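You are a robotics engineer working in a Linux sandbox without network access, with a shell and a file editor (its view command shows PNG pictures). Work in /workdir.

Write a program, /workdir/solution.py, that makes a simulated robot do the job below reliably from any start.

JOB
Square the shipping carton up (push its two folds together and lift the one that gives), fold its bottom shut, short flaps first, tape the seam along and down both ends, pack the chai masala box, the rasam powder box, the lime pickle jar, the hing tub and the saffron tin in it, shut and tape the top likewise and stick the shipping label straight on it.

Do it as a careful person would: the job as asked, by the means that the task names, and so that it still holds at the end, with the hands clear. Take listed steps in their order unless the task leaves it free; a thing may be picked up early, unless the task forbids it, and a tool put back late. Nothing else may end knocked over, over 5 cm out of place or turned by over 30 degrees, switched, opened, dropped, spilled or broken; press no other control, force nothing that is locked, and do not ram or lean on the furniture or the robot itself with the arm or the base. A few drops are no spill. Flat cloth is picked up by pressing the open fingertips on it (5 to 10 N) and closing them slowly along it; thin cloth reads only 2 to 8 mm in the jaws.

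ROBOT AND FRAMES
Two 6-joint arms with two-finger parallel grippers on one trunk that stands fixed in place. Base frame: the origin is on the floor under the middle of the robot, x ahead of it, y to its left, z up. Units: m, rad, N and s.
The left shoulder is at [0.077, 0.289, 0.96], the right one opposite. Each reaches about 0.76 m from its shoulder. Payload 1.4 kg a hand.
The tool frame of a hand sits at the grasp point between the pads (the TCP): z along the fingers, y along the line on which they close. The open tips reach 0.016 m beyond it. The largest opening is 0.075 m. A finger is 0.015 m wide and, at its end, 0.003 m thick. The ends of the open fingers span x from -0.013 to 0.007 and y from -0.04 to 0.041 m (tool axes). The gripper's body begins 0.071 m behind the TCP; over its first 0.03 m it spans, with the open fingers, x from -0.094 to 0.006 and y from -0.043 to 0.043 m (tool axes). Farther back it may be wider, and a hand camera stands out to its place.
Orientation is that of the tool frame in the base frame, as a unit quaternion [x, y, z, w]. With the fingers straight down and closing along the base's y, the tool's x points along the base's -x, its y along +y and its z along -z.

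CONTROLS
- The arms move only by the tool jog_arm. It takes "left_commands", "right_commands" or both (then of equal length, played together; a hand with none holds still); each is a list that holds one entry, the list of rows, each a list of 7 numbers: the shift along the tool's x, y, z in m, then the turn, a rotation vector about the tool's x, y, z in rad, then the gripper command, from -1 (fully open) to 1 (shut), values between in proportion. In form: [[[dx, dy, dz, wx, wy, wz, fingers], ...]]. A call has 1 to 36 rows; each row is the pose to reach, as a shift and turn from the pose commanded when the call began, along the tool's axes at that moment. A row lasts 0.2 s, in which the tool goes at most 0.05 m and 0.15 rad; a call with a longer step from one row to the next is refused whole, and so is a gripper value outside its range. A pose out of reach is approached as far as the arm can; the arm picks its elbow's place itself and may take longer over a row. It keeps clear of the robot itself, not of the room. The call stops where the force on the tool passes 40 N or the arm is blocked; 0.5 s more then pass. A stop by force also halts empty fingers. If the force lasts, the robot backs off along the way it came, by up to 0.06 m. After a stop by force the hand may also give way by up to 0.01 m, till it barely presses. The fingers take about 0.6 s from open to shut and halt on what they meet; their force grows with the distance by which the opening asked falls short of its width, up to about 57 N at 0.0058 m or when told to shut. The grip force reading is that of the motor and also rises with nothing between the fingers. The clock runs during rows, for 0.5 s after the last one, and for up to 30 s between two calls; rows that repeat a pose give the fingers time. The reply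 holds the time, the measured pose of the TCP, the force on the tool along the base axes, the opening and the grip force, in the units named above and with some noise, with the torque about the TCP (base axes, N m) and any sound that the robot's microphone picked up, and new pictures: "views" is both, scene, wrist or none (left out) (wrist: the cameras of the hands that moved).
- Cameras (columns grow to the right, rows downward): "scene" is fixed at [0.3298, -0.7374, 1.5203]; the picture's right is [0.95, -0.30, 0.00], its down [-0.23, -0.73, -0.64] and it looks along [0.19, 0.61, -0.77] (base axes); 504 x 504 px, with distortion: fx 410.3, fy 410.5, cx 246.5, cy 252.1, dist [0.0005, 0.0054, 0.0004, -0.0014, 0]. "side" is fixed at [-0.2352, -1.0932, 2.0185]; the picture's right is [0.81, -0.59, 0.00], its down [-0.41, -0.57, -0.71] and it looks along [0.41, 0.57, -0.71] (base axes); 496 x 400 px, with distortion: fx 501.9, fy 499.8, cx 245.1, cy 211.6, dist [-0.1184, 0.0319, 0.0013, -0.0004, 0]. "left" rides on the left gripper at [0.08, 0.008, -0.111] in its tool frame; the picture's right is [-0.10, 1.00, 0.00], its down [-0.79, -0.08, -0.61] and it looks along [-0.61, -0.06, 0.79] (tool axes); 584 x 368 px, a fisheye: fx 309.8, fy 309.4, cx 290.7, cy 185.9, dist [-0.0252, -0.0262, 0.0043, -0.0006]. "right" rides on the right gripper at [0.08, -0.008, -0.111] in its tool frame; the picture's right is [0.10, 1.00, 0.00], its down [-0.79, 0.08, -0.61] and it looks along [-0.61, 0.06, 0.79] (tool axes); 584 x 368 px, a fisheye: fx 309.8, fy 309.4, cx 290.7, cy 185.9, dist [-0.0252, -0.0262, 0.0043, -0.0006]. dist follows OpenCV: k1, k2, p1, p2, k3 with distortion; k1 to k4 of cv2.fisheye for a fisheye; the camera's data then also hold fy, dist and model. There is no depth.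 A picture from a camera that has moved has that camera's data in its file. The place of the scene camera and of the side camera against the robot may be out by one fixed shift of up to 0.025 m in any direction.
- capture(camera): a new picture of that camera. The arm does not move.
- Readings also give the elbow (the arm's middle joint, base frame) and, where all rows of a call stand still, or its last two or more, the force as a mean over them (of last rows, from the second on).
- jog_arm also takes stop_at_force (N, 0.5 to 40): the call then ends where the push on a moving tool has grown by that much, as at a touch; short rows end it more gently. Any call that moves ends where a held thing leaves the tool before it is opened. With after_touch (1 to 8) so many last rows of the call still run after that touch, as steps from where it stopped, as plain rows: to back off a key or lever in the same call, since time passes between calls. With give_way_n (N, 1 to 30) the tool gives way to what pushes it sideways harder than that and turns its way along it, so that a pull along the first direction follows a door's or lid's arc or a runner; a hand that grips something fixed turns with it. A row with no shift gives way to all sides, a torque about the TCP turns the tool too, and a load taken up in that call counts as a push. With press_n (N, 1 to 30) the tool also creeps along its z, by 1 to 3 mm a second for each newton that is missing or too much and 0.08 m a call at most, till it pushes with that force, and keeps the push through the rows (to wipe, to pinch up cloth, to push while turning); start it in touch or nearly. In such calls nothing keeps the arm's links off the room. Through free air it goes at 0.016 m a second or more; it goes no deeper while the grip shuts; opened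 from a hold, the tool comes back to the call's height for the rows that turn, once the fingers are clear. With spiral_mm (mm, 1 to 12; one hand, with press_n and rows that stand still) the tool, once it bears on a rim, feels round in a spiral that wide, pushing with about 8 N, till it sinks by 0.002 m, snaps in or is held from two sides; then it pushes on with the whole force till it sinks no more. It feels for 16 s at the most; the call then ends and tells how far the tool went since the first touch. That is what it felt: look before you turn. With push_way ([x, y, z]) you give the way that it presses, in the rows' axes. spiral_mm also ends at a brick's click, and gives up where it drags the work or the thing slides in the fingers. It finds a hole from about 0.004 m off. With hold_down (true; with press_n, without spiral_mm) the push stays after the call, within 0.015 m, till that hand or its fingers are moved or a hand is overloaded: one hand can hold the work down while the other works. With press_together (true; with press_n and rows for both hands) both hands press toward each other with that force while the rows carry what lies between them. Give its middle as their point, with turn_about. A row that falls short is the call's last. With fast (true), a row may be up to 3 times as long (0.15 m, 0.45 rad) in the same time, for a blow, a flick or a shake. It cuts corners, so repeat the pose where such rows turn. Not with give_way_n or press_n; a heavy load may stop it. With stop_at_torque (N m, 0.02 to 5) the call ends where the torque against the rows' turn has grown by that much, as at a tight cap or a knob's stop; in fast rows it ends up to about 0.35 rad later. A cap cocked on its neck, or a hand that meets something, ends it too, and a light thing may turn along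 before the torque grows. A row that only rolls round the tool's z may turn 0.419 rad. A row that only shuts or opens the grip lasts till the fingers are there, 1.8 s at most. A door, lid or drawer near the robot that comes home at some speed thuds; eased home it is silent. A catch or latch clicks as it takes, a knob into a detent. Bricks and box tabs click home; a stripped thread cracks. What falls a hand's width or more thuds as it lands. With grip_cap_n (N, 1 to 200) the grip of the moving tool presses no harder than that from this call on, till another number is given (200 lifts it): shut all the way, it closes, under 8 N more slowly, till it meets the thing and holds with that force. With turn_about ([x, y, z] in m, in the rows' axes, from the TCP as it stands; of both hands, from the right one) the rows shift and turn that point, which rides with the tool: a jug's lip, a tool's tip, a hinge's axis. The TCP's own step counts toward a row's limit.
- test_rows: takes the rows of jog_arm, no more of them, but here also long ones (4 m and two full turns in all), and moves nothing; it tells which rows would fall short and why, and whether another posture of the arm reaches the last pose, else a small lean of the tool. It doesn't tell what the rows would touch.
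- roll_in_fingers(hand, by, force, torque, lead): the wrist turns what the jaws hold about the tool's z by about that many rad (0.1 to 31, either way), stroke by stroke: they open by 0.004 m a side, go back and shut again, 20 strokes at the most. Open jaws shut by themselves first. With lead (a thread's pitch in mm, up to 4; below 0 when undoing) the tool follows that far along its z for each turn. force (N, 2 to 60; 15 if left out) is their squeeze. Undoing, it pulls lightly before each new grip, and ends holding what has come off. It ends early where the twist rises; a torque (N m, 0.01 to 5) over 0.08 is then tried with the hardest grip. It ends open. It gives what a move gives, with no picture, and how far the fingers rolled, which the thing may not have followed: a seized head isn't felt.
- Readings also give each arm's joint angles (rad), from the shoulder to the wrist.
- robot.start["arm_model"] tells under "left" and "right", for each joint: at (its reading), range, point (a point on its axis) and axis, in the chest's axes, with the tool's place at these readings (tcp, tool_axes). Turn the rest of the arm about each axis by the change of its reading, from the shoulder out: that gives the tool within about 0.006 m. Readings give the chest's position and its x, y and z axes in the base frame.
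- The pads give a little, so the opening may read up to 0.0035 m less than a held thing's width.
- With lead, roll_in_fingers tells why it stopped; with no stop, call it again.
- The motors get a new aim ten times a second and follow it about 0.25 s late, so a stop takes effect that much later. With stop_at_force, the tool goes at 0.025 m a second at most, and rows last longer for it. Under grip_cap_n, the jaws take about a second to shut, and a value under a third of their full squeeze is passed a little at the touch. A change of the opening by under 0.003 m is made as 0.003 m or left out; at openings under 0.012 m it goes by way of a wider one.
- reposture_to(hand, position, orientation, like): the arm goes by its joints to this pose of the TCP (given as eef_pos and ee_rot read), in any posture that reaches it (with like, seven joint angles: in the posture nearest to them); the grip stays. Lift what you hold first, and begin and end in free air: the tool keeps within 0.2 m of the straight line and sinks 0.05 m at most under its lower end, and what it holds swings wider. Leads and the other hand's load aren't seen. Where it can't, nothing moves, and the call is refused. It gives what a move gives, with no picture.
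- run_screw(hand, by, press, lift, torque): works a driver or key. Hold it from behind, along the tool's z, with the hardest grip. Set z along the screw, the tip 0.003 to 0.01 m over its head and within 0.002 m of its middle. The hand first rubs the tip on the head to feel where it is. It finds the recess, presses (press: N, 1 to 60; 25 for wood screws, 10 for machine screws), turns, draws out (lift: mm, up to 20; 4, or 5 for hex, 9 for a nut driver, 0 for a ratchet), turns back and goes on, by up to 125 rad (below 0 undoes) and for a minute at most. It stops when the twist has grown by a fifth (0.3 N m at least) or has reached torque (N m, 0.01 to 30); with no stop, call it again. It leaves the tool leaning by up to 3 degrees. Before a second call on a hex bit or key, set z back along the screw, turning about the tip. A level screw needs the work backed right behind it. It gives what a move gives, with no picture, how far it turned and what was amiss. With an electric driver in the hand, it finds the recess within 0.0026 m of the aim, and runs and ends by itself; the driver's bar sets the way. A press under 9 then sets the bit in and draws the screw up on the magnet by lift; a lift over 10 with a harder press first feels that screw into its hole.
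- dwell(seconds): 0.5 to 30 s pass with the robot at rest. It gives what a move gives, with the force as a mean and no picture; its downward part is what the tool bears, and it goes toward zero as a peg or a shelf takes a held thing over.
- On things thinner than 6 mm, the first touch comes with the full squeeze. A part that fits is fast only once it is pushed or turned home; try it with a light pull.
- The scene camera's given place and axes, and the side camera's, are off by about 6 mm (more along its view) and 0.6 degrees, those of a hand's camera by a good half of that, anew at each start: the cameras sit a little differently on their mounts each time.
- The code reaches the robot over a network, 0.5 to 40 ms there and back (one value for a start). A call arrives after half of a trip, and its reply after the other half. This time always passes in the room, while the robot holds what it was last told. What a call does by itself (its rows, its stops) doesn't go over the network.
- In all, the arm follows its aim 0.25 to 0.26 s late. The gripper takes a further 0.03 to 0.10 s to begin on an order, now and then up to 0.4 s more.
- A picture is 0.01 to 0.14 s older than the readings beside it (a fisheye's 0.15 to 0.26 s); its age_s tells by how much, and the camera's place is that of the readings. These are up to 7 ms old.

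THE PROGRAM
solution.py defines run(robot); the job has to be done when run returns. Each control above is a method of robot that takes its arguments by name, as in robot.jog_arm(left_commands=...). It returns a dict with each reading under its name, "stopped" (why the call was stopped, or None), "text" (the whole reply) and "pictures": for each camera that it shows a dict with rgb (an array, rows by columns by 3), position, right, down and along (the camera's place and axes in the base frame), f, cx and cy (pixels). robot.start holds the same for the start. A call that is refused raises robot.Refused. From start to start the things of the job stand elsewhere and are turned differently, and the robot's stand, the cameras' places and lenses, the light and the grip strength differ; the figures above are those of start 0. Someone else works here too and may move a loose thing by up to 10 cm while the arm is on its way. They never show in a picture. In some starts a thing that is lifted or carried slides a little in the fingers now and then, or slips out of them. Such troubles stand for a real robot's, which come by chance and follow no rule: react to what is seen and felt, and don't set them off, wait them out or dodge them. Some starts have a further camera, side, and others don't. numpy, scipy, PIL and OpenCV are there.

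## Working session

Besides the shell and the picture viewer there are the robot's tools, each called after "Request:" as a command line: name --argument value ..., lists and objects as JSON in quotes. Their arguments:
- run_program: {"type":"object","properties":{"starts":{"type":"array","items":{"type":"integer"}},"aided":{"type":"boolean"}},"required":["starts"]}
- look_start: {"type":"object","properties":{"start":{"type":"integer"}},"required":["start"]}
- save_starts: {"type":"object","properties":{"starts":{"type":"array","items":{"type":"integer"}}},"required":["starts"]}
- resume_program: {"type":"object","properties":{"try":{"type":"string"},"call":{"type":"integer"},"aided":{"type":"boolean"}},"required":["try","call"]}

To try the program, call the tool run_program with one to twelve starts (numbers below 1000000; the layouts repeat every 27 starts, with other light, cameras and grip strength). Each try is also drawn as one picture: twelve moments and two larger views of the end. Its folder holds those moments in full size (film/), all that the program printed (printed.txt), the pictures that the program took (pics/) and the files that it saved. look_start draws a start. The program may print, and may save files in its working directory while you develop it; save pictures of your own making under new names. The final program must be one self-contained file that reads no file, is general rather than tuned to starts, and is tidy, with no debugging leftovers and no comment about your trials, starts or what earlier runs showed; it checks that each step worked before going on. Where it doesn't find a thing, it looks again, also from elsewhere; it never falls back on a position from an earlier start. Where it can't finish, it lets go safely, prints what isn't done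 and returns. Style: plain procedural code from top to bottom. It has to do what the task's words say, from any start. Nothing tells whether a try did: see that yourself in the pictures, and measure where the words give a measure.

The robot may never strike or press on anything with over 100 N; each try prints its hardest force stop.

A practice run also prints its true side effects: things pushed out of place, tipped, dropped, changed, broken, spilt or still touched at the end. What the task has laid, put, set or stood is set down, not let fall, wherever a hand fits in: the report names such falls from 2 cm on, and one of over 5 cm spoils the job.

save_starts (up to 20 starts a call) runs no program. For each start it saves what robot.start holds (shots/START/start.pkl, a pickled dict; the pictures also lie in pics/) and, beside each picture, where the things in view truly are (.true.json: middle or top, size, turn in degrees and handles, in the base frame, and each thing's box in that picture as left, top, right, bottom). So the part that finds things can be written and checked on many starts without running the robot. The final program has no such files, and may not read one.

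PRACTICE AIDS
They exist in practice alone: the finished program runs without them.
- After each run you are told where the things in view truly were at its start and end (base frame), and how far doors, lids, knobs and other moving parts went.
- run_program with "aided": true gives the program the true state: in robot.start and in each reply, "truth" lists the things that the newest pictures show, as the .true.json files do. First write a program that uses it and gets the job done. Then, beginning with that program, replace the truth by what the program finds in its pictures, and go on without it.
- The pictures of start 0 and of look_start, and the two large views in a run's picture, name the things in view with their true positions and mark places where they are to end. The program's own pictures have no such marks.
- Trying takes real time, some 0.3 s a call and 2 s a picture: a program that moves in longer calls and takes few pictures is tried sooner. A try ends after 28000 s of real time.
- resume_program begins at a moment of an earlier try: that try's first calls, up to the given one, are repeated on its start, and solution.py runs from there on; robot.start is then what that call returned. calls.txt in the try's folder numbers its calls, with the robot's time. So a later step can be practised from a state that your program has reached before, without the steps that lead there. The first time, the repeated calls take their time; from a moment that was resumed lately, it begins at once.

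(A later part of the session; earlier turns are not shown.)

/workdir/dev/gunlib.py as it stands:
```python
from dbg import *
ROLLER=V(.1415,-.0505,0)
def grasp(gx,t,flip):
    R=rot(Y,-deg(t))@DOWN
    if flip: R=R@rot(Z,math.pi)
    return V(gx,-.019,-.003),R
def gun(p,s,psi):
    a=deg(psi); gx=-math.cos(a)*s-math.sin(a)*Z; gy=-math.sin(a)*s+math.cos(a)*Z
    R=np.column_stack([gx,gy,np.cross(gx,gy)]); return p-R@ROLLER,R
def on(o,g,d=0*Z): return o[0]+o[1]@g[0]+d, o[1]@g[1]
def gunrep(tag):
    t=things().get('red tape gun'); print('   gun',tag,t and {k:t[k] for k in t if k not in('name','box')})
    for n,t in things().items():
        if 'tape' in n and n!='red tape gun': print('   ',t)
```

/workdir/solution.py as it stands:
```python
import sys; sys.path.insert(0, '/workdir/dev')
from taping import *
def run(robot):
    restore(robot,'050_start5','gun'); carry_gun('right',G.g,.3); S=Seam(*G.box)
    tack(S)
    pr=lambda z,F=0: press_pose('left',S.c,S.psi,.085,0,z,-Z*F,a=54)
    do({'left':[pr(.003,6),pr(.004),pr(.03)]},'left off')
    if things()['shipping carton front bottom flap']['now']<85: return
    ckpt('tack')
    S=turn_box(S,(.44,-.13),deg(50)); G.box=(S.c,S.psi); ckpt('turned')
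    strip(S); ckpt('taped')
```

```bash
cd /workdir; cat dev/folding.py dev/tipping.py
```

```text
from tipping import *
def short_pose(h,c,psi,ph,a,pitch,d=.06,out=0.0,dv=0.0,roll=0):
    """c: middle of the rim"""
    A=rot(Z,psi); s=SIDE[h]; f=deg(ph); n=V(0,s*math.cos(f),math.sin(f)); t=V(0,-s*math.sin(f),math.cos(f))
    return tip(c+A@(V(dv,s*.12,-.004)+t*d+n*(.006+out)), A@lean(-90*s,a,roll)@rot(X,deg(pitch)*s*(1 if roll==0 else -1)))
def long_pose(h,c,psi,side,ph,a,pitch,d=.06,out=0.0,du=0.0,roll=0):
    """side +1: far flap. out>0: outer face, <0: inner face"""
    A=rot(Z,psi); s=SIDE[h]; f=deg(ph); n=V(side*math.cos(f),0,math.sin(f)); t=V(-side*math.sin(f),0,math.cos(f))
    return tip(c+A@(V(side*.085,du,0)+t*d+n*out), A@lean(-90*s,a,roll)@rot(X,deg(pitch)*s*(1 if roll==0 else -1)))
def both(L,**kw): go({h:[s[h] for s in L] for h in HANDS},**kw)
def tube():
    snap('side'); T=things(); snap('scene'); T.update(things())
    l,r=(V(*T[f'shipping carton {n} wall']['centre']) for n in HANDS); c=(l+r)/2+Z*.051
    return c, math.atan2((l-r)[1],(l-r)[0])-math.pi/2
def short_push(h,c,psi,ph,M,d=.06,**k):
    s=SIDE[h]; f=deg(ph); n=rot(Z,psi)@V(0,s*math.cos(f),math.sin(f))
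    return (*short_pose(h,c,psi,ph,d=d,**k),1.0,-n*M/d)
def panel(mid,along,up,length,height):
    return mid+up*height/2, np.column_stack([along,np.cross(up,along),up]), V(length,.004,height)/2
def sides(c,psi,skew=0.0):
    """name: (hinge middle, outward normal, length); skew = short walls' turn against square"""
    v,u=rot(Z,psi)@X,rot(Z,psi)@Y; w,n=rot(Z,psi+skew)@X,rot(Z,psi+skew)@Y
    return {'left':(c+u*.12-Z*.004,n,.17),'right':(c-u*.12-Z*.004,-n,.17),'far':(c+w*.085,v,.24),'near':(c-w*.085,-v,.24)}
def set_tube(c,psi,skew=0.0,**ang):
    G.blocks.pop('carton',None)
    for k,(m,n,L) in sides(c,psi,skew).items():
        f=deg(ang.get(k,0)); al=np.cross(Z,n)
        G.blocks['wall '+k]=panel(m,al,-Z,L,m[2]-TABLE); G.blocks['flap '+k]=panel(m,al,Z*math.cos(f)-n*math.sin(f),L,.085)
def tube():
    snap('side'); T=things(); snap('scene'); T.update(things())
    l,r=(V(*T[f'shipping carton {n} wall']['centre']) for n in HANDS); c=(l+r)/2+Z*.051
    return c, math.atan2((l-r)[1],(l-r)[0])-math.pi/2, deg(T['shipping carton left wall']['now']-90)
def pinch_pose(name,c,psi,skew,ph,extra=0.0,pitch=20,d=.06,dv=0.0,g=1.0,down=0.0):
    m,n,L=sides(c,psi,skew)[name]; s=SIDE[name]; w=np.cross(n,Z)*s
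    B=np.column_stack([w,np.cross(Z,w),Z])
    return (*tip(m+w*dv+rot(w,s*deg(ph))@Z*d, rot(w,s*deg(ph+extra))@B@lean(0,pitch)),g,-Z*down)
def bridge_pose(h,c,psi,up,u=-.072,dv=0.0,pitch=0,a=50,F=0):
    s=SIDE[h]; A=rot(Z,psi); R=A@rot(Y,-deg(pitch))@lean(-90*s,a,180)
    return c+A@V(dv,s*u,up)-R@V(-.013,0,.016),R,1.0,-Z*F
def long_pinch(h,c,psi,ph,extra,a,roll,u,d=.06,g=1.0,down=0.0):
    s=SIDE[h]; A=rot(Z,psi)
    return (*tip(c+A@(V(.087,s*u,0)+rot(Y,-deg(ph))@Z*d),A@rot(Y,-deg(ph+extra))@lean(-90*s,a,roll)),g,-Z*down)
GUN_BALLS=np.array([(x,-.019,0,.017) for x in (-.14,-.11,-.08,-.05,-.02)]+[(.039+.028*math.cos(a),.008+.028*math.sin(a),z,.026) for a in np.arange(6)*1.047 for z in (-.006,.006)]+[(.1415,-.0505,z,.012) for z in (-.018,0,.018)]+[(.105,-.03,z,.018) for z in (-.012,.012)])
def carry_gun(h,g,m=.56):
    G.load[h]=(m,g[1].T@(V(.02,-.005,0)-g[0])); G.point[h]=g[1].T@(ROLLER-g[0]); G.held[h]=np.column_stack([(GUN_BALLS[:,:3]-g[0])@g[1],GUN_BALLS[:,3]])
def unload(h):
    G.load[h]=None; G.point[h]=Z*.016; G.held[h]=np.zeros((0,4))
def long_push(h,c,psi,side,ph,M,a,pitch,d=.06,out=0.0,du=0.0,roll=0):
    f=deg(ph); n=rot(Z,psi)@V(side*math.cos(f),0,math.sin(f))
    return (*long_pose(h,c,psi,side,ph,a,pitch,d,out+.006,du,roll),1.0,-n*M/d)
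def hold_pose(c,psi,u,up,F=0,g=-1.0,a=42,dv=0.0,yaw=0):
    A=rot(Z,psi); return (*tip(c+A@V(dv,u,.002+up),A@lean(-90+yaw,a)),g,-Z*F)
def press_pose(h,c,psi,u,x,z,F=0*Z,g=-1.0,a=42,yaw=0,pitch=0):
    A=rot(Z,psi); s=SIDE[h]; return (*tip(c+A@V(x,u,z),A@rot(Y,-deg(pitch))@lean(-90*s+yaw,a)),g,A@F)
def long_pinch(h,c,psi,ph,extra,a,roll,u,d=.06,g=1.0,down=0.0,side=1):
    s=SIDE[h]; A=rot(Z,psi)
    return (*tip(c+A@(V(.086*side,s*u,0)+rot(Y,-side*deg(ph))@Z*d),A@rot(Y,-side*deg(ph+extra))@lean(-90*s,a,roll)),g,-Z*down)
def do(L,tag,step=.012,**kw):
    go(L,step=step,views='scene',**kw); angles(tag)
    for h in L: report(h)
sw=lambda L:{h:[s[h] for s in L] for h in HANDS}
def tube():
    T={}
    for n in ('side','scene'): snap(n); T.update(things())
    t=T['shipping carton']; psi=deg((t['yaw']+180)%180-90); sk=deg(T['shipping carton left wall']['now']-90) if 'shipping carton left wall' in T else 0
    if all(f'shipping carton {n} wall' in T for n in HANDS):
        l,r=(V(*T[f'shipping carton {n} wall']['centre']) for n in HANDS); return (l+r)/2+Z*.051, math.atan(-(l-r)[0]/(l-r)[1]), sk
    return V(*t['centre'])+Z*.051+rot(Z,psi+sk)@X*.085*(1 if t['yaw']<0 else -1),psi,sk
def crease_short(goal):
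    h='right'; ang={'far':-5}
    for name,e0,pitch in (('right',0,28),('left',15,30)):
        c,psi,sk=tube(); print(c,psi,sk); set_tube(c,psi,sk,**ang); goal=V(*goal[:2],c[2])
        at=lambda ph,ex,k,m=0,**kw: pinch_pose(name,c+(goal-c)*m,psi*(1-m),sk*k,ph,ex,pitch,d=kw.pop('d',.055),**kw)
        travel({h:at(0,e0,1,d=.115)},grip=-1.0)
        do({h:[at(0,e0,1,g=-1),at(0,e0,1,g=0),at(0,e0/2,1,g=.7),at(0,0,1),at(0,0,1),at(0,0,1,1,down=-1),at(0,0,1,1,down=3)]},'pinch',.01,turn=.08)
        do({h:[at(5,10,.8,1,down=5),at(20,14,.4,1,down=6),at(35,14,0,1,down=6),at(45,14,0,1,down=6)]},'45',.01,turn=.08)
        do({h:[at(25,0,0,1,down=1),at(22,0,0,1,g=0),at(22,0,0,1,d=.125,g=0)]},'free',.01,turn=.08)
        ang[name]=22
def fold_short():
    c,psi,sk=tube(); print(c,psi,sk); set_tube(c,psi,0,left=25,right=25,far=-5)
    def at(ph,M=.2,**k):
        s={h:short_push(h,c,psi,ph,M,a=42,pitch=-22,**k) for h in HANDS}
        p,R,g,F=s['right']; s['right']=(*tip(p+R[:,2]*.016,rot(Z,psi)@rot(Y,-deg(4))@lean(90,42,180)),g,F); return s
    travel(at(25,0,out=.04),grip=1.0)
    do(sw([at(25,0),at(35,.1),at(45,.15),at(60),at(75),at(90),at(105),at(80,.05),at(60,0),at(45,0,out=.02)]),'free')
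def fold_long():
    c,psi,sk=tube(); print(c,psi,sk); set_tube(c,psi,0,left=52,right=52,far=-5)
    lp=lambda ph,ex,**k: long_pinch('left',c,psi,ph,ex,70,0,.09,**k)
    travel({'left':lp(0,10,d=.12)},grip=-.6)
    do({'left':[lp(0,10,g=-.6),lp(0,10,g=.2),lp(-2,4,g=.7),lp(-3,0,down=1),lp(-3,0,down=4)]},'pinch')
    br=lambda up,**k: bridge_pose('right',c,psi,up,dv=-.024,pitch=2,a=46,**k)
    do({'right':[br(.085,u=.03),br(.085),br(.05,F=1),br(-.006,F=5)]},'bridge')
    do({'left':[lp(5,10,down=5),lp(25,8,down=6),lp(42,8,down=6)]},'45',turn=.08)
    do({'right':[br(.04),br(.11,u=-.05)]},'unbridge')
    do({'left':[lp(50,8,down=6)]},'58',turn=.08); set_tube(c,psi,0,left=90,right=90,far=58)
    def fp(ph,F,out=0):
        f=deg(ph); A=rot(Z,psi); return (*tip(c+A@V(.085-.05*math.sin(f),-.07,.05*math.cos(f)+.003+out),A@lean(70,45,30)),1.0,A@V(-.3*math.cos(f),0,-1)*F)
    travel({'right':fp(58,0,.04)},grip=1.0)
    do({'right':[fp(58,0),fp(58,4)]},'on')
    p,R=aim('left')
    do({'left':[(p,R,.4,0*Z),(p,R,.4),(p+rot(Z,psi)@V(0,.06,.025),R,.4)]},'left off')
    do({'right':[fp(75,7),fp(90,10),fp(90,13)]},'far shut')
    c0=c; c,psi,sk=tube(); print(c,psi,sk); set_tube(c,psi,0,left=90,right=90,far=90)
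    lp=lambda ph,ex,**k: long_pinch('left',c,psi,ph,ex,78,0,.09,side=-1,**k)
    a=lp(0,0,g=0); off=rot(Z,psi)@V(0,.06,.03)
    travel({'left':(a[0]+off,a[1])},grip=-.3)
    do({'left':[lp(0,5,g=-.3),lp(0,5,g=.4),lp(3,5,g=.7),lp(8,8,down=1),lp(8,8,down=1),lp(25,8,down=2),lp(52,8,down=2)]},'52',turn=.08)
    a=lp(28,0,g=.2)
    do({'left':[lp(28,0),a,(a[0]+off,a[1],.2)]},'free')
    set_tube(c,psi,0,left=90,right=90,far=90,near=28)
    pr=lambda x,z,F=0*Z: press_pose('left',c,psi,.06,x,z,F,a=54)
    travel({'left':pr(-.04,.11)},grip=-1.0)
    do({'left':[pr(-.04,.066),pr(-.02,.066,V(2,0,-1)),pr(0,.055,V(3,0,-3)),pr(.004,.04,V(3,0,-4)),pr(.004,.02,V(2,0,-7)),pr(0,.002,V(0,0,-12)),pr(0,.002,V(0,0,-18))]},'shut')
    do({'right':[fp(90,0,.01),fp(90,0,.06)]},'right off')
class Flap:
    """poses for one flap"""
    def __init__(s,name,c,psi,skew,tilt,off=0.0):
        s.m,s.n,L=sides(c,psi,skew)[name]; s.k=np.cross(s.n,Z); s.tilt=tilt
        s.way=s.k*np.sign(s.k@rot(Z,psi)@(X if name in HANDS else -Y)); s.m=s.m-s.way*off
    def at(s,ph,th,w=0.0,d=.055,M=0.0,down=0.0,up=0.0,tilt=None,g=None):
        R=rot(s.k,deg(th))@lean(math.degrees(math.atan2(s.way[1],s.way[0])),s.tilt if tilt is None else tilt)
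        F=rot(s.k,deg(ph)); p=s.m+F@Z*d-rot(s.k,deg(th))@s.n*max(0,w/2-.002)+Z*up
        return (*tip(p,R),1-w/.0375 if g is None else g,-F@s.n*M/d-Z*down)
def fold_flap(h,f,f2,last,M,e0=0,bend=47,extra=12,between_=None,tilt2=None,edge=.003):
    travel({h:f.at(0,e0,d=.115)},grip=-.6)
    go({h:[f.at(0,e0,g=-.6),f.at(0,e0/2,g=.3),f.at(0,0,g=.7),f.at(0,0),f.at(0,0)]},step=.012,turn=.08); report(h,'pinch')
    if G.r[h+'_grasp_force']<30: fingers(h,.7); fingers(h,1.0); report(h,'again')
    f=f2
    go({h:[f.at(0,0,down=3)]},step=.01,turn=.08)
    if between_: between_(0)
    do({h:[f.at(5,5+extra*.7,down=5),f.at(20,20+extra,down=6),f.at(bend-10,bend-10+extra,down=6)]},'bent',.01,turn=.08)
    if between_: between_(1)
    b=bend+8; t2=f.tilt if tilt2 is None else tilt2
    do({h:[f.at(bend,bend+extra,down=5),f.at(b,b,M=M*.7,down=1),f.at(b,b-12,.018,M=M*.7),f.at(b+3,b-30,.034,M=M*.7,up=edge/2),f.at(b+7,0,.052,M=M*.7,up=edge,tilt=t2)]},'rolled',.01,turn=.1)
    do({h:[f.at(75,0,.058,M=M*.85,up=edge,tilt=t2,d=.052),f.at(last,0,.058,M=M,up=edge,tilt=t2,d=.05),f.at(last,0,.058,M=M,up=edge,tilt=t2,d=.05,down=1)]},'down')
    do({h:[f.at(70,0,.058,M=M*.4,up=edge,tilt=t2),f.at(50,0,.058,up=edge,tilt=t2,d=.06),f.at(50,0,.058,up=.07,tilt=t2,d=.06)]},'free',.02)
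def close_flaps(goal):
    ang={'far':-5}
    for name,e0,pitch in (('right',0,28),('left',15,30)):
        c,psi,sk=tube(); print(c,psi,sk); set_tube(c,psi,sk,**ang)
        fold_flap('right',Flap(name,c,psi,sk,pitch),Flap(name,V(*goal[:2],c[2]),0,sk*.5,pitch),102,.22,e0)
        ang[name]=52
    c,psi,sk=tube(); print(c,psi,sk); set_tube(c,psi,0,**ang); ckpt('short')
    br=lambda up,u=-.067,**k: bridge_pose('right',c,psi,up,u,dv=-.026,pitch=2,a=47,**k)
    def bridge(i):
        if i==0:
            travel({'right':br(.09,-.05)},grip=1.0); do({'right':[br(.08,-.075),br(.05,-.072,F=1),br(-.006,F=5)]},'bridge')
        else: do({'right':[br(.04),br(.11,u=-.05)]},'unbridge')
    f=Flap('far',c,psi,0,70,.09); fold_flap('left',f,f,90,.4,bend=52,extra=8,between_=bridge,tilt2=58,edge=.007)
    c,psi,sk=tube(); print(c,psi,sk); set_tube(c,psi,0,left=90,right=90,far=48); ckpt('far')
    f=Flap('near',c,psi,0,78,.09); fold_flap('left',f,f,90,.4,bend=50,extra=8,tilt2=58,edge=.007)
def close_long():
    c,psi,sk=tube(); print(c,psi,sk); set_tube(c,psi,0,left=52,right=52,far=-5)
    br=lambda up,u=-.067,**k: bridge_pose('right',c,psi,up,u,dv=-.026,pitch=2,a=47,**k)
    def bridge(i):
        if i==0:
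            do({'right':[br(.09,.03),br(.08,-.075),br(.05,-.072,F=1),br(-.006,F=5)]},'bridge')
        else: do({'right':[br(.04),br(.11,u=-.05)]},'unbridge')
    f=Flap('far',c,psi,0,70,.09); fold_flap('left',f,f,90,.4,bend=52,extra=8,between_=bridge,tilt2=58,edge=.007)
    c,psi,sk=tube(); print(c,psi,sk); set_tube(c,psi,0,left=90,right=90,far=48); ckpt('far')
    f=Flap('near',c,psi,0,78,.09); fold_flap('left',f,f,90,.4,bend=52,extra=8,tilt2=58,edge=.007)
def pinch(h,f,e0=0):
    travel({h:f.at(0,e0,d=.115)},grip=-.6)
    go({h:[f.at(0,e0,g=-.6),f.at(0,e0/2,g=.3),f.at(0,0,g=.7),f.at(0,0),f.at(0,0)]},step=.012,turn=.08); report(h,'pinch')
    if G.r[h+'_grasp_force']<30: fingers(h,.7); fingers(h,1.0); report(h,'again')
def close_long():
    c,psi,sk=tube(); print(c,psi,sk); set_tube(c,psi,0,left=52,right=52,far=-5); A=rot(Z,psi)
    br=lambda up,u=-.067,**k: bridge_pose('right',c,psi,up,u,dv=-.026,pitch=2,a=47,**k)
    f=Flap('far',c,psi,0,70,.09); h='left'
    pinch(h,f); go({h:[f.at(0,0,down=3)]})
    do({'right':[br(.09,.03),br(.08,-.075),br(.05,-.072,F=1),br(-.006,F=5)]},'bridge')
    do({h:[f.at(5,11,down=5),f.at(20,28,down=6),f.at(40,45,down=5)]},'bent',.01,turn=.08)
    do({'right':[br(.04),br(.11,u=-.05)]},'unbridge')
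    do({h:[f.at(55,57,down=4),f.at(70,70,down=4)]},'70',.01,turn=.08); set_tube(c,psi,0,left=90,right=90,far=70)
    def fp(ph,F,out=0):
        a=deg(ph); return (*tip(c+A@V(.085-.058*math.sin(a),-.035,.058*math.cos(a)+.003+out),A@lean(70,40,20)),1.0,-A@V(math.cos(a),0,math.sin(a))*F)
    print(rate('right',[fp(70,0,.04),fp(90,0)],first=22))
    travel({'right':fp(70,0,.04)},grip=1.0)
    do({'right':[fp(72,0),fp(76,7)]},'on')
    p,R=aim(h)
    do({h:[(p,R,.65,0*Z),(p,R,.65),(p,R,.65),(p+A@V(0,.06,.008),R,.65)]},'left off')
    do({'right':[fp(90,10),fp(90,18)]},'far shut')
    c,psi,sk=tube(); print(c,psi,sk); set_tube(c,psi,0,left=90,right=90,far=90); ckpt('far')
    f=Flap('near',c,psi,0,78,.09); pinch(h,f); M=.4; edge=.007; t2=56; b=62
    do({h:[f.at(5,11,down=3),f.at(20,28,down=4),f.at(45,50,down=4),f.at(b,b,M=M*.7)]},'bent',.01,turn=.08)
    do({h:[f.at(b,b-12,.018,M=M*.7),f.at(b+3,b-30,.034,M=M*.7,up=edge/2),f.at(b+7,0,.06,M=M*.8,up=edge,tilt=t2)]},'rolled',.01,turn=.1)
    do({h:[f.at(80,0,.075,M=M,up=edge,tilt=t2,d=.05),press_pose(h,c,psi,.085,0,.003,-Z*16,a=t2),press_pose(h,c,psi,.085,0,.003,-Z*18,a=t2)]},'down')
    do({'right':[fp(90,0,.01),fp(90,0,.06)]},'right off')
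def close_long():
    c,psi,sk=tube(); print(c,psi,sk); set_tube(c,psi,0,left=52,right=52,far=-5); A=rot(Z,psi)
    br=lambda up,u=-.067,dv=-.026,a=47,**k: bridge_pose('right',c,psi,up,u,dv=dv,pitch=2,a=a,**k)
    f=Flap('far',c,psi,0,70,.09); h='left'
    pinch(h,f); go({h:[f.at(0,0,down=3)]})
    do({'right':[br(.09,.03),br(.08,-.075),br(.05,-.072,F=1),br(-.006,F=5)]},'bridge')
    do({h:[f.at(5,11,down=5),f.at(20,28,down=6),f.at(40,45,down=5)]},'bent',.01,turn=.08)
    do({'right':[br(.04),br(.11,u=-.03)]},'unbridge')
    do({h:[f.at(55,57,down=4),f.at(72,72,down=4)]},'70',.01,turn=.08)
    a=f.at(38,38,g=.3)
    do({h:[f.at(38,38),a,(a[0]+A@V(0,.06,.03),a[1],.3)]},'free',.01,turn=.1); set_tube(c,psi,0,left=90,right=90,far=38); ckpt('far')
    f=Flap('near',c,psi,0,78,.09); pinch(h,f)
    do({h:[f.at(5,11,down=3),f.at(20,28,down=4),f.at(45,50,down=4),f.at(68,68,down=4)]},'bent',.01,turn=.08)
    bar=lambda up,F=0,dv=.008: br(up,-.025,dv,50,F=F)
    do({'right':[bar(.11,0,.015),bar(.075,0,.015),bar(.05,3,.015),bar(.025,6),bar(.018,9)]},'bar')
    p,R=aim(h)
    do({h:[(p,R,.65,0*Z),(p,R,.65),(p,R,.65),(p+A@V(0,.06,.008),R,.65)]},'left off')
    do({'right':[bar(0,12,.003),bar(-.002,15,.003)]},'down'); set_tube(c,psi,0,left=90,right=90,far=90,near=90)
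    c1,psi1,sk=tube(); print(c1,psi1,sk)
    pr=lambda z,F=0: press_pose(h,c1,psi1,.085,0,z,-Z*F,a=54)
    travel({h:pr(.04)},grip=-1.0)
    do({h:[pr(.004),pr(.002,18)]},'hold')
    do({'right':[bar(.01),bar(.1)]},'right off')
def close_long():
    c,psi,sk=tube(); print(c,psi,sk); set_tube(c,psi,0,left=52,right=52,far=-5); A=rot(Z,psi)
    br=lambda up,u=-.067,dv=-.026,a=47,**k: bridge_pose('right',c,psi,up,u,dv=dv,pitch=2,a=a,**k)
    bar=lambda up,dv,F=0: br(up,-.025,dv,50,F=F)
    f=Flap('far',c,psi,0,70,.09); h='left'
    pinch(h,f); go({h:[f.at(0,0,down=3)]})
    do({'right':[br(.09,.03),br(.08,-.075),br(.05,-.072,F=1),br(-.006,F=5)]},'bridge')
    do({h:[f.at(5,11,down=5),f.at(20,28,down=6),f.at(40,45,down=5)]},'bent',.01,turn=.08)
    do({'right':[br(.04),br(.09,u=-.04)]},'unbridge')
    do({h:[f.at(55,57,down=4),f.at(64,64,down=4)],'right':[bar(.08,0),bar(.07,.031)]},'64',.01,turn=.08); settle('right')
    def leave():
        p,R=aim(h); do({h:[(p,R,.65,0*Z),(p,R,.65),(p,R,.65),(p+A@V(0,.06,.012),R,.65)]},'left off')
    do({'right':[bar(.04,.031,1),bar(.03,.031,6)]},'bar'); leave()
    do({'right':[bar(.01,.033,8),bar(.002,.036,10)]},'far shut')
    c,psi,sk=tube(); print(c,psi,sk); set_tube(c,psi,0,left=90,right=90,far=90); ckpt('far')
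    f=Flap('near',c,psi,0,78,.09); pinch(h,f)
    do({h:[f.at(5,11,down=3),f.at(20,28,down=4),f.at(50,55,down=4)]},'bent',.01,turn=.08)
    do({'right':[bar(.04,.036,2),bar(.085,.036),bar(.08,.002)]},'lifted'); go({h:[f.at(64,64,down=4)]},step=.01,turn=.08); settle('right')
    do({'right':[bar(.055,.002,1),bar(.04,.002,5),bar(.03,.002,11)]},'bar'); leave()
    do({'right':[bar(.01,0,14),bar(0,0,16)]},'down'); set_tube(c,psi,0,left=90,right=90,far=90,near=90)
    c1,psi1,sk=tube(); print(c1,psi1,sk)
    pr=lambda z,F=0: press_pose(h,c1,psi1,.085,0,z,-Z*F,a=54)
    travel({h:pr(.04)},grip=-1.0)
    do({h:[pr(.004),pr(.002,18)]},'hold')
    do({'right':[bar(.01,0),bar(.1,0)]},'right off')
from gunlib import *
SIDE={'left':1.0,'right':-1.0}
def clamp_pose(h,c,A,th,o,gap=0.0,a=40,dl=10):
    B=A@rot(Y,deg(th)); s=SIDE[h]
    return tip(c+B@o+A@V(0,s*(.124+gap),0), B@rot(Y,deg(dl-90))@lean(-90*s,a,180))
def tip_over(c,psi,far,low,o,goal,gpsi,F=8):
    A=rot(Z,psi); u=A@Y
    at=lambda c,A,th,gap=0.0,up=0: {h:clamp_pose(h,c+Z*up,A,th,o,gap) for h in HANDS}
    def run(S,**kw): go({h:[s[h] for s in S] for h in HANDS},**kw)
    swing(at(c,A,0,.06,.04),grip=-0.6)
    run([at(c,A,0,.02)]); settle(*HANDS)
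    run([at(c,A,0,0)],step=.008); bear({h:-SIDE[h]*F*u for h in HANDS},rows=5,views='scene'); angles('clamped')
    for h in HANDS: report(h)
    S=[]
    for th in (0,15,30,45,60,75,90):
        k=th/90; B=rot(Z,psi+(gpsi-psi)*k)
        p=c+(V(*goal,0)-c)*k; p[2]=TABLE+far*math.sin(deg(th))+low*math.cos(deg(th))+.02
        S.append(at(p,B,th))
    u=B@Y
    run(S[:4],step=.02,turn=.09,views='scene'); angles('45')
    run(S[4:],step=.02,turn=.09,push={h:-SIDE[h]*F*u for h in HANDS},views='scene'); angles('90')
    for h in HANDS: report(h)
    p[2]-=.024
    run([at(p,B,90)]*2,step=.008,views='scene'); angles('down')
    bear({h:0*u for h in HANDS},rows=4)
    run([at(p,B,90,.03),at(p,B,90,.06,.08)],step=.02,views='scene'); angles('free')
def flap_way(pivot,psi,back,high,goal,gpsi,tau0,tau1,tau2,yaw,roll):
    """pivot: middle of the far lower edge; the upper flap's hinge lies back and high from it."""
    def at(p,ps,th,tau,bend=None,dz=0,off=0,g=1.0):
        A=rot(Z,ps); H=p+A@rot(Y,deg(th))@V(-back,0,high)+Z*dz
        B=A@rot(Y,deg(90-tau)); R=B@rot(Z,deg(yaw))@lean(0,90,roll)
        F=A@rot(Y,deg(90-tau if bend is None else bend))
        return tip(H-F@X*.085+(B@V(.028,0,off) if g>.65 or off else B@X*.014+F@X*.014),R,g)
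    a=at(pivot,psi,0,tau0,0,0,.012,-1.0)
    reach=[(a[0]-rot(Z,psi)@X*.06,a[1],-1.0),a]
    pinch=[at(pivot,psi,0,tau0,(90-tau0)*.6,0,.01,.2),at(pivot,psi,0,tau0,None,0,0,.7),at(pivot,psi,0,tau0)]
    drag=[at(pivot+(goal-pivot)*k,psi+(gpsi-psi)*k,th,tau0+(tau1-tau0)*k,None,-.004*k) for k,th in ((.1,4),(.3,12),(.5,21),(.75,32),(1,42))]
    over=[at(goal,gpsi,th,tau1+(tau2-tau1)*(th-42)/48,th+2,-.008,0,g) for th,g in ((48,.6),(55,.4),(62,.2),(70,0),(80,-.2),(88,-.4))]
    return reach,pinch,drag,over
def raise_by_flap(h,*a):
    reach,pinch,drag,over=flap_way(*a)
    print('margins',[round(rate(h,w,G.blocks.keys()-{'table'})[0],2) for w in (reach,pinch,drag,over)])
    travel({h:reach[0]},grip=-1.0); go({h:reach[1:]},step=.02)
    go({h:pinch+pinch[-1:]*2},step=.008,views='scene'); report(h,'pinch'); angles('pinch')
    go({h:drag},step=.015,views='scene'); report(h); angles('42')
    go({h:over[:3]},step=.012,views='scene'); report(h); angles('62')
    go({h:over[3:]},step=.012,views='scene'); report(h); angles('88')
    go({h:[(aim(h)[0]+Z*.025-X*.01,aim(h)[1],-.8),(aim(h)[0]+Z*.05-X*.03,aim(h)[1],-.8)]},step=.015,views='scene'); angles('free')
```

```bash
cd /workdir; cat dev/vision.py dev/calib.py; cat runs/050_start5/solution.py; cat runs/020_start5/solution.py; cat runs/021_start5/solution.py
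```

```text
from space import *
from scipy.ndimage import map_coordinates
from scipy.optimize import least_squares

LONG, WIDE, FLAP, CARD = 0.24, 0.17, 0.085, 0.004


def learn_cast(cam):
    """The camera's colour cast, taken from the grey table top."""
    P = np.array([[x, y, TABLE] for x in np.arange(0.34, 0.8, 0.01) for y in np.arange(-0.7, 0.36, 0.01)])
    px = project(cam, P)
    im = cv2.GaussianBlur(cam['rgb'].astype(np.float32), (0, 0), 1.5)
    px = px[in_view(cam, px, 5)].astype(int)
    c = np.log(im[px[:, 1], px[:, 0]] + 4)
    d = np.stack([c[:, 0] - c[:, 1], c[:, 2] - c[:, 1]], 1)[(c[:, 1] > math.log(80)) & (c[:, 1] < math.log(195))]
    d = d[(d[:, 0] - d[:, 1] < 0.33) & (np.abs(d) < 0.25).all(1)]
    m = np.median(d, 0)
    m = np.median(d[np.abs(d - m).max(1) < 0.05], 0)
    G.cast[cam['name']] = np.exp(-V(m[0], 0, m[1])).astype(np.float32)


def in_view(cam, px, border):
    H, W = cam['rgb'].shape[:2]
    return (px[..., 0] > border) & (px[..., 0] < W - 1 - border) & (px[..., 1] > border) & (px[..., 1] < H - 1 - border)


def brown(cam):
    """Adds white-balanced colour maps to a view; returns red minus blue, which is about zero on the table."""
    if 'brown' not in cam:
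        im = cv2.GaussianBlur(cam['rgb'].astype(np.float32), (0, 0), 0.7) * G.cast[cam['name']]
        lg = np.log(im + 4)
        cam.update(im=im, brown=im[..., 0] - im[..., 2], rb=lg[..., 0] - lg[..., 2], rg=lg[..., 0] - lg[..., 1])
    return cam['brown']


def is_card(rb, rg):
    return (rb > 0.32) & (rb < 0.9) & (rg > 0.09) & (rg < 0.36) & (rg < 0.62 * rb)


def sample(img, px):
    return map_coordinates(img, [px[..., 1], px[..., 0]], order=1, mode='nearest')


def flat_edges(m=(0.136, 0.132, 0.003, 0.003)):
    """Outline of the flat carton's upper face: points, edge directions, outward directions (x to the top, y to the left fold)."""
    lo, sh, g1, g2 = m
    def z(y):
        return 0.0139 - max(0.0, y - 0.035) * 0.035
    segs = []
    for s in (-1, 1):
        segs += [((s * lo, -0.205 + g1), (s * lo, 0.035 - g1), s * X), ((s * sh, 0.035 + g2), (s * sh, 0.205 - g2), s * X),
                 ((s * 0.053, -0.205 + g1), (s * lo, -0.205 + g1), -Y), ((s * 0.05, 0.205 - g2), (s * sh, 0.205 - g2), Y)]
    segs += [((-0.049, -0.205), (0.049, -0.205), -Y), ((-0.045, 0.205), (0.045, 0.205), Y)]
    P, D, N = [], [], []
    for (a, b, n), k in zip(segs, [14, 10, 6, 6] * 2 + [6, 6]):
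        a, b = V(*a, z(a[1])), V(*b, z(b[1]))
        for t in (np.arange(k) + 0.5) / k:
            P.append(a + (b - a) * t)
            D.append(unit(b - a))
            N.append(n)
    return np.array(P), np.array(D), np.array(N)


def find_edges(cam, P, D, N, reach):
    """Searches across each projected edge for the step from card to something else."""
    f = brown(cam)
    px = project(cam, P)
    t = project(cam, P + D * 0.002) - px
    n = np.stack([t[:, 1], -t[:, 0]], 1) / (np.linalg.norm(t, axis=1, keepdims=True) + 1e-9)
    n *= np.sign(((project(cam, P + N * 0.002) - px) * n).sum(1) + 1e-12)[:, None]
    s = np.arange(-reach - 4, reach + 4.01, 0.5)
    Q = px[:, None] + n[:, None] * s[None, :, None]
    v = sample(f, Q)
    g = v[:, :-4] - v[:, 4:]
    k = np.arange(8, len(s) - 8)
    inner, outer = Q[:, k - 6], Q[:, k + 8]
    rb, rg = sample(cam['rb'], inner), sample(cam['rg'], inner)
    card = is_card(rb, rg)
    score = g[:, k - 2] * card * (1 - 0.4 * np.abs(s[k]) / (reach + 1))
    best = score.argmax(1)
    i, j = np.arange(len(P)), k[best] - 2
    a, b, c = g[i, j - 1], g[i, j], g[i, j + 1]
    off = s[k[best]] + 0.25 * np.clip((a - c) / np.minimum(a - 2 * b + c, -1e-6), -2, 2)
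    hit = px + n * off[:, None]
    inside = sample(f, hit - n * 3)
    far = sample(cam['im'][..., 1], hit + n * 7)
    ok = (score[i, best] > 0.2 * inside) & (inside > 18) & (far > 0.42 * sample(cam['im'][..., 1], hit - n * 3))
    ok &= in_view(cam, hit, 4) & (((P - cam['p']) @ cam['R'][:, 2]) > 0.02)
    return ok, hit, n


def ground(x0, x1, y0, y1, z, cell):
    xs, ys = np.arange(x0, x1, cell), np.arange(y0, y1, cell)
    return np.stack([*np.meshgrid(xs, ys, indexing='ij'), np.full((len(xs), len(ys)), z)], -1)


def find_flat(cams):
    """Place (x, y, turn) of the flat carton from whole pictures, or None."""
    P = ground(0.1, 0.95, -0.7, 0.3, TABLE + 0.012, 0.005)
    vote = np.zeros(P.shape[:2], np.float32)
    for cam in cams:
        brown(cam)
        px = project(cam, P)
        rb, rg, g = sample(cam['rb'], px), sample(cam['rg'], px), sample(cam['im'][..., 1], px)
        vote += in_view(cam, px, 2) * (g > 60) * (is_card(rb, rg) * 1.0 - (np.abs(rb) < 0.15) * (g < 200))
    k = np.arange(-56, 57) * 0.005
    a, b = np.meshgrid(k, k, indexing='ij')
    best = (0, None)
    for t in np.radians(np.arange(-90, 90, 2)):
        u, v = np.abs(a * math.cos(t) + b * math.sin(t)), np.abs(b * math.cos(t) - a * math.sin(t))
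        inner, outer = (u < 0.134) & (v < 0.204), (u < 0.164) & (v < 0.234)
        score = cv2.filter2D(vote, -1, (inner * 2.0 - outer).astype(np.float32) / outer.sum(), borderType=cv2.BORDER_CONSTANT)
        i = np.unravel_index(score.argmax(), score.shape)
        if score[i] > best[0]:
            best = (score[i], V(*P[i][:2], t))
    return best[1] if best[0] > 0.35 * len(cams) else None


def slot_side(cam, flat):
    """Positive if the dark slots between the flaps lie on the side where the model has them."""
    def dark(y):
        P = np.array([[[s * u, y + d, 0.012] for d in np.arange(-0.014, 0.0141, 0.001)] for s in (-1, 1) for u in np.linspace(0.062, 0.122, 7)])
        px = project(cam, V(*flat[:2], TABLE) + P @ rot(Z, flat[2]).T)
        g, ok = sample(cam['im'][..., 1], px), is_card(sample(cam['rb'], px), sample(cam['rg'], px)) & in_view(cam, px, 2)
        return ((1 - g.min(1) / np.median(g, 1)) * (ok[:, 0] & ok[:, -1])).sum()
    return dark(0.035) - dark(-0.035)


def nudged(cam, x):
    return dict(cam, p=cam['p'] + x[:3], R=turned(x[3:6]) @ cam['R'])


def sight_flat(cam, flat, reaches=(36, 28, 18, 10, 5, 3)):
    """The camera's place in the flat carton's frame, with the root of its information matrix, or None."""
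    brown(cam)
    P, D, N = flat_edges()
    A = rot(Z, flat[2])
    cam, x = dict(cam, p=A.T @ (cam['p'] - V(*flat[:2], TABLE)), R=A.T @ cam['R']), np.zeros(6)
    for reach in reaches:
        ok, hit, n = find_edges(nudged(cam, x), P, D, N, reach)
        if ok.sum() < 25:
            return None
        fit = least_squares(lambda x: np.r_[((project(nudged(cam, x), P[ok]) - hit[ok]) * n[ok]).sum(1), x * reach / V(.2, .2, .2, 1, 1, 1)],
                            x, loss='cauchy', f_scale=max(0.4, reach / 8), max_nfev=12)
        x = fit.x
    good = np.abs(fit.fun[:-6]) < 1.0
    if good.sum() < 40 or good.mean() < 0.75:
        return None
    cam = nudged(cam, x)
    keep = np.nonzero(ok)[0][good]
    J = np.stack([((project(nudged(cam, e * 1e-5), P[keep]) - project(cam, P[keep])) * n[keep]).sum(1) / 1e-5 for e in np.eye(6)], 1)
    cov = np.linalg.inv(J.T @ J + np.eye(6)) * 1.5 ** 2 + np.diag(V(.0008, .0008, .0008, .002, .002, .002) ** 2)
    return cam['p'], cam['R'], np.linalg.cholesky(np.linalg.inv(cov)).T


def finger_tip(cams):
    """Picture place of the shut fingertips; only the gripper is dark in all of a hand's pictures."""
    g = np.percentile([c['rgb'][110:200, 250:335].astype(np.float32).mean(2) for c in cams], 70, axis=0)
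    g = cv2.resize(g, None, fx=4, fy=4, interpolation=cv2.INTER_LINEAR)
    body = g < (np.median(g[300:, 140:200]) + np.median(g[:60])) / 2
    n, lab = cv2.connectedComponents(body.astype(np.uint8))
    body = lab == np.bincount(lab[-1][lab[-1] > 0]).argmax()
    top = int(np.argmax(body.sum(1) >= 16))
    return V(250 + (np.nonzero(body[top + 6:top + 18])[1].mean() + 0.5) / 4 - 0.5, 110 + top / 4 - 0.5)


def adjust(shots, tips, flat):
    """Fits both arms' unknowns and the carton's place to the hand cameras' sightings of the flat carton."""
    def misfit(x):
        A, c = rot(Z, x[46]), V(x[44], x[45], TABLE)
        out = []
        for i, h in enumerate(HANDS):
            arm = x[22 * i:22 * i + 22]
            sag_of = np.r_[0, arm[6:10], 0]
            for s in shots:
                if s['name'] == h and s['seen']:
                    p, R = eye(h, *place_of(h, s['q'] + arm[:6] + sag_of * s['weight'] - BACKLASH * s['way'], arm), arm)
                    out.append(s['seen'][2] @ np.r_[A.T @ (p - c) - s['seen'][0], cv2.Rodrigues(A.T @ R @ s['seen'][1].T)[0].ravel()])
            p, R = eye(h, np.zeros(3), np.eye(3), arm)
            out.append((project(dict(tips[h][0], p=p, R=R), V(0.0055, 0, 0.016)) - tips[h][1]) / 1.0)
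            out.append((arm - ARM_MEAN) / ARM_SPREAD)
            out.append((place_of(h, usual[h] + arm[:6] + sag_of * load[h], arm)[0] - fk(h, usual[h])[0]) / 0.005)
        return np.concatenate(out)
    usual = {h: ik(h, root(h) * V(1, 0.5, 0) + V(0.36, 0, 0.85), lean(0, 15))[0] for h in HANDS}
    load = {h: weight(h, usual[h]) for h in HANDS}
    for s in shots:
        s['weight'] = weight(s['name'], s['q'])
    fit = least_squares(misfit, np.r_[G.arm['left'], G.arm['right'], flat], loss='soft_l1', f_scale=2.0, x_scale=np.r_[ARM_SPREAD, ARM_SPREAD, .01, .01, .02], max_nfev=10)
    G.arm = {'left': fit.x[:22], 'right': fit.x[22:44]}
    for s in shots:
        s['p'], s['R'] = eye(s['name'], *place_of(s['name'], s['q'] + unseen(s['name'], s['q'], s['way'], G.arm[s['name']])))
    return fit.x[44:], math.sqrt((fit.fun ** 2).mean())
from vision import *

# Poses (place, heading, tilt, roll) from which the hands look at the flat carton to calibrate the arms.
SURVEY = {'left': [(0.55, 0.1, 0.91, -20, 20, 30), (0.28, 0.12, 0.92, -30, 0, 90), (0.33, 0.17, 0.91, -110, 50, -10),
                   (0.55, 0.08, 0.99, -60, 70, 80), (0.42, 0.1, 0.94, -20, 70, 70), (0.47, 0.08, 0.92, -10, 60, 60),
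                   (0.29, 0.03, 1.0, -90, 60, -70), (0.39, 0.16, 0.94, -100, 50, -110), (0.41, 0.08, 0.94, -110, 10, -120)],
          'right': [(0.33, -0.19, 0.91, -120, 10, -90), (0.46, -0.19, 1.06, 30, 50, 110), (0.31, -0.54, 0.91, 100, 10, 110),
                    (0.5, -0.44, 0.91, 60, 50, 10), (0.33, -0.35, 0.91, 70, 50, 10), (0.29, -0.4, 0.98, 40, 0, -40),
                    (0.58, -0.31, 1.07, -20, 30, -110), (0.41, -0.39, 0.91, 10, 60, -60), (0.39, -0.39, 0.92, -30, 40, -70)]}


def locate_flat():
    """The flat carton as the fixed camera sees it now, or None."""
    cam = snap('scene')
    flat = find_flat([cam])
    if flat is not None and slot_side(cam, flat) < 0:
        flat[2] += math.pi
    return flat


def place_fixed(name, flat):
    """Corrects a fixed camera's place by its view of the flat carton."""
    cam = snap(name)
    seen = sight_flat(cam, flat)
    if seen:
        A, c = rot(Z, flat[2]), V(*flat[:2], TABLE)
        gap = np.r_[seen[0] - A.T @ (cam['p'] - c), rotvec(seen[1] @ cam['R'].T @ A)]
        W = seen[2].T @ seen[2]
        x = np.linalg.solve(W + np.diag(V(.015, .015, .015, .008, .008, .008) ** -2), W @ gap)
        G.fixed[name] = (cam['p'] + A @ x[:3], turned(A @ x[3:]) @ cam['R'])


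def calibrate():
    """Calibrates arms and cameras on the flat carton; returns the carton's place."""
    for name in G.r['pictures']:
        learn_cast(view(name))
    G.watchers = [name for name in G.r['pictures'] if name not in HANDS]
    flat = locate_flat()
    shots = []
    for i in range(len(SURVEY['left'])):
        swing({h: (V(*SURVEY[h][i][:3]), lean(*SURVEY[h][i][3:])) for h in HANDS}, grip=1.0, hold=2, views='wrist')
        shots += [view(h) for h in HANDS]
    for s in shots:
        s['seen'] = sight_flat(s, flat)
    own = {h: [s for s in shots if s['name'] == h] for h in HANDS}
    flat, rms = adjust(shots, {h: (own[h][0], finger_tip(own[h])) for h in HANDS}, flat)
    print('calibrated', flat, rms, [sum(s['seen'] is not None for s in own[h]) for h in HANDS])
    for h in HANDS:
        resync(h)
    swing({'left': (V(0.3, 0.2, 1.0), lean(-20, 25)), 'right': (V(0.28, -0.42, 1.0), lean(-20, 20))})
    for name in G.watchers:
        place_fixed(name, flat)
    return flat
import sys; sys.path.insert(0, '/workdir/dev')
from folding import *
def run(robot):
    restore(robot,'049_start5','shut'); world5()
    dwell(.5)
    for h in HANDS: resync(h)
    c,psi=V(.4488,-.1338,.927),.0698; set_tube(c,psi,0,left=90,right=90,far=90,near=90)
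    pr=lambda z,F=0: press_pose('left',c,psi,.085,0,z,-Z*F,a=54)
    do({'left':[pr(.008,4),pr(.004,8),pr(.002,10),pr(.002,12)]},'hold')
    h='right'
    o=(V(.488,-.522,.769),rot(Z,deg(10))); g=grasp(-.05,15,0)
    travel({h:on(o,g,Z*.1)},grip=-0.3)
    go({h:[on(o,g,Z*.04)]}); settle(h); go({h:[on(o,g)]},step=.015); settle(h)
    fingers(h,1.0); report(h,'grip')
    carry_gun(h,g)
    go({h:[on(o,g,Z*.02)]*2},step=.01)
    o=(V(.52,-.56,.769),rot(Z,deg(40)))
    go({h:[on(o,g,Z*.02)]*2},step=.02,turn=.08); report(h,'turned')
    go({h:[on(o,g,Z*.004)]},step=.01); unload(h); go({h:[on(o,g)]*2}); fingers(h,-.3)
    go({h:[on(o,g,Z*.08)]},views='scene'); gunrep('put')
    t=things()['red tape gun']; o=(V(*t['centre'])+V(.001,.004,0),rot(Z,deg(t['yaw'])))
    G.blocks['gun']=block(o[0],deg(t['yaw']),(.307,.125,.058))
    g=grasp(-.052,30,1)
    travel({h:on(o,g,Z*.1)}); print(G.q[h])
    go({h:[on(o,g,Z*.04)]}); settle(h); go({h:[on(o,g)]},step=.015); settle(h)
    fingers(h,1.0); report(h,'grip'); G.blocks.pop('gun')
    carry_gun(h,g); G.g=g
    go({h:[on(o,g,Z*.05)]*2},step=.01,views='scene'); report(h,'lift'); gunrep('lift')
    A=rot(Z,psi); s=A@Y
    travel({h:on(gun(c+A@V(0,-.17,-.05),s,85),g)},pace=.08,views='both'); report(h,'up'); gunrep('up'); angles('up')
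    print(gun(c+A@V(0,-.17,-.05),s,85))
    G.box=(c,psi)
    ckpt('gun')
import sys; sys.path.insert(0, '/workdir/dev')
from dbg import *
def run(robot):
    restore(robot,'011_start5','cal')
    f=G.flat; A=rot(Z,f[2]); W=lambda x,y,z: V(f[0],f[1],TABLE)+A@V(x,y,z)
    RL=rot(Y,deg(-12))@lean(-90,15,-90); RR=rot(Y,deg(-5))@lean(90,-8,90); hz=.001
    swing({'left':tip(W(0,.217,.1),RL),'right':tip(W(0,-.22,.1),RR)})
    go({'left':[tip(W(0,.217,.012),RL)],'right':[tip(W(0,-.225,hz+.005),RR)]}); settle('left','right')
    go({'left':[tip(W(0,.208,0),RL)]*3,'right':[tip(W(0,-.215,hz),RR)]*3},step=0.005,push={'left':V(0,0,-5)})
    go({'right':[tip(W(0,-.207,hz),RR)]*3},step=0.005,push={'right':V(0,3,0),'left':V(0,-3,-5)})
    bear({'left':V(0,-8,-6),'right':V(0,8,0)},rows=4)
    go({'right':[tip(W(0,-.207,0.035),RR)]*2},step=0.005)
    bear({'left':V(0,-29,-6),'right':V(0,29,-1)},rows=8,views='scene'); angles('crack')
    bear({'left':V(0,-14,-5),'right':V(0,14,-1)},rows=4,views='scene'); angles('13')
    RR2=lean(80,27,80); RL2=rot(Y,deg(-15))@lean(-90,30,-90)
    def at(t,ph,b,sl=0,sr=0):
        B=V(0,b,.004); u=V(0,math.cos(deg(ph)),math.sin(deg(ph))); a=deg(180-t+ph); w=V(0,math.cos(a),math.sin(a)); n=V(0,w[2],-w[1])
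        pl=B+.24*u+sl*w+n*0.007 if sl else B+.243*u-Z*.004
        pr=B+(.17-sr)*w-n*0.007*min(1,t/60)+w*0.003*max(0,1-t/60)
        k=np.clip((t-15)/60,0,1)
        return {'left':tip(W(*pl),between((X,RL),(X,RL2),np.clip((t-45)/40,0,1))[1]),'right':tip(W(*pr),between((X,RR),(X,RR2),k)[1])}
    def path(L,F,down=0):
        S=[at(*x) for x in L]; d=unit(S[-1]['left'][0]-S[-1]['right'][0])
        go({h:[s[h] for s in S] for h in HANDS},step=0.012,push={'left':-F*d-Z*down,'right':F*d},views='scene')
        tl,tr=[pose(h)[0]+pose(h)[1][:,2]*.016 for h in HANDS]
        angles(f'{L[-1]} AC {np.linalg.norm(tl-tr):.3f} aim {np.linalg.norm(S[-1]["left"][0]+S[-1]["left"][1][:,2]*.016-S[-1]["right"][0]-S[-1]["right"][1][:,2]*.016):.3f}')
    path([(20,0,-.035),(30,0,-.04)],11,5)
    path([(45,0,-.05),(60,0,-.06)],7,4)
    path([(75,0,-.07,0,.01)],4,2)
    ckpt('s75')
    path([(85,5,-.07,0.012,.012),(100,20,-.07,.012,.012)],3)
    path([(110,30,-.07,0.012,.012),(120,40,-.07,.012,.012)],3)
    snap('side')
    path([(100,20,-.07,0.012,.012),(90,0,-.07,.012,.012)],0)
    go({'left':[(aim('left')[0]+V(0,.04,.02),RL2)],'right':[(aim('right')[0]+V(0,-.09,.02),RR2)]},views='scene'); angles('free')
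    dwell(10); snap('side'); angles('free')
    ckpt('sq')
import sys; sys.path.insert(0, '/workdir/dev')
from dbg import *
def run(robot):
    restore(robot,'020_start5','s75')
    f=G.flat; A=rot(Z,f[2]); W=lambda x,y,z: V(f[0],f[1],TABLE)+A@V(x,y,z)
    RL=rot(Y,deg(-12))@lean(-90,15,-90); RR=rot(Y,deg(-5))@lean(90,-8,90); hz=.001
    RR2=lean(80,27,80); RL2=rot(Y,deg(-15))@lean(-90,30,-90)
    def at(t,ph,b,sl=0,sr=0):
        B=V(0,b,.004); u=V(0,math.cos(deg(ph)),math.sin(deg(ph))); a=deg(180-t+ph); w=V(0,math.cos(a),math.sin(a)); n=V(0,w[2],-w[1])
        pl=B+.24*u+sl*w+n*0.007 if sl else B+.243*u-Z*.004
        pr=B+(.17-sr)*w-n*0.007*min(1,t/60)+w*0.003*max(0,1-t/60)
        k=np.clip((t-15)/60,0,1)
        return {'left':tip(W(*pl),between((X,RL),(X,RL2),np.clip((t-45)/40,0,1))[1]),'right':tip(W(*pr),between((X,RR),(X,RR2),k)[1])}
    def path(L,F,down=0):
        S=[at(*x) for x in L]; d=unit(S[-1]['left'][0]-S[-1]['right'][0])
        go({h:[s[h] for s in S] for h in HANDS},step=0.012,push={'left':-F*d-Z*down,'right':F*d},views='scene')
        tl,tr=[pose(h)[0]+pose(h)[1][:,2]*.016 for h in HANDS]
        angles(f'{L[-1]} AC {np.linalg.norm(tl-tr):.3f} aim {np.linalg.norm(S[-1]["left"][0]+S[-1]["left"][1][:,2]*.016-S[-1]["right"][0]-S[-1]["right"][1][:,2]*.016):.3f}')
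    RL2=rot(Y,deg(-30))@lean(-90,35,-90); RR2=rot(Y,deg(-12))@lean(90,27,90)
    path([(85,5,-.06,0.012,.012),(100,20,-.05,.012,.012)],3)
    path([(110,30,-.04,0.012,.012),(120,38,-.02,.012,.012)],3)
    path([(135,50,0,0.012,.012),(150,62,.02,.012,.012)],3)
    snap('side'); dwell(3)
    for h in HANDS: report(h)
    path([(135,50,0,0.012,.012),(120,38,-.02,.012,.012),(100,20,-.05,0.012,.012),(90,0,-.06,.012,.012)],0)
    go({'left':[(aim('left')[0]+V(0,.04,.02),RL2)],'right':[(aim('right')[0]+V(0,-.11,.04),RR2)]},views='scene'); angles('free')
    dwell(10); snap('side'); angles('free')
    dwell(30); snap('side'); angles('free')
    ckpt('sq')
```

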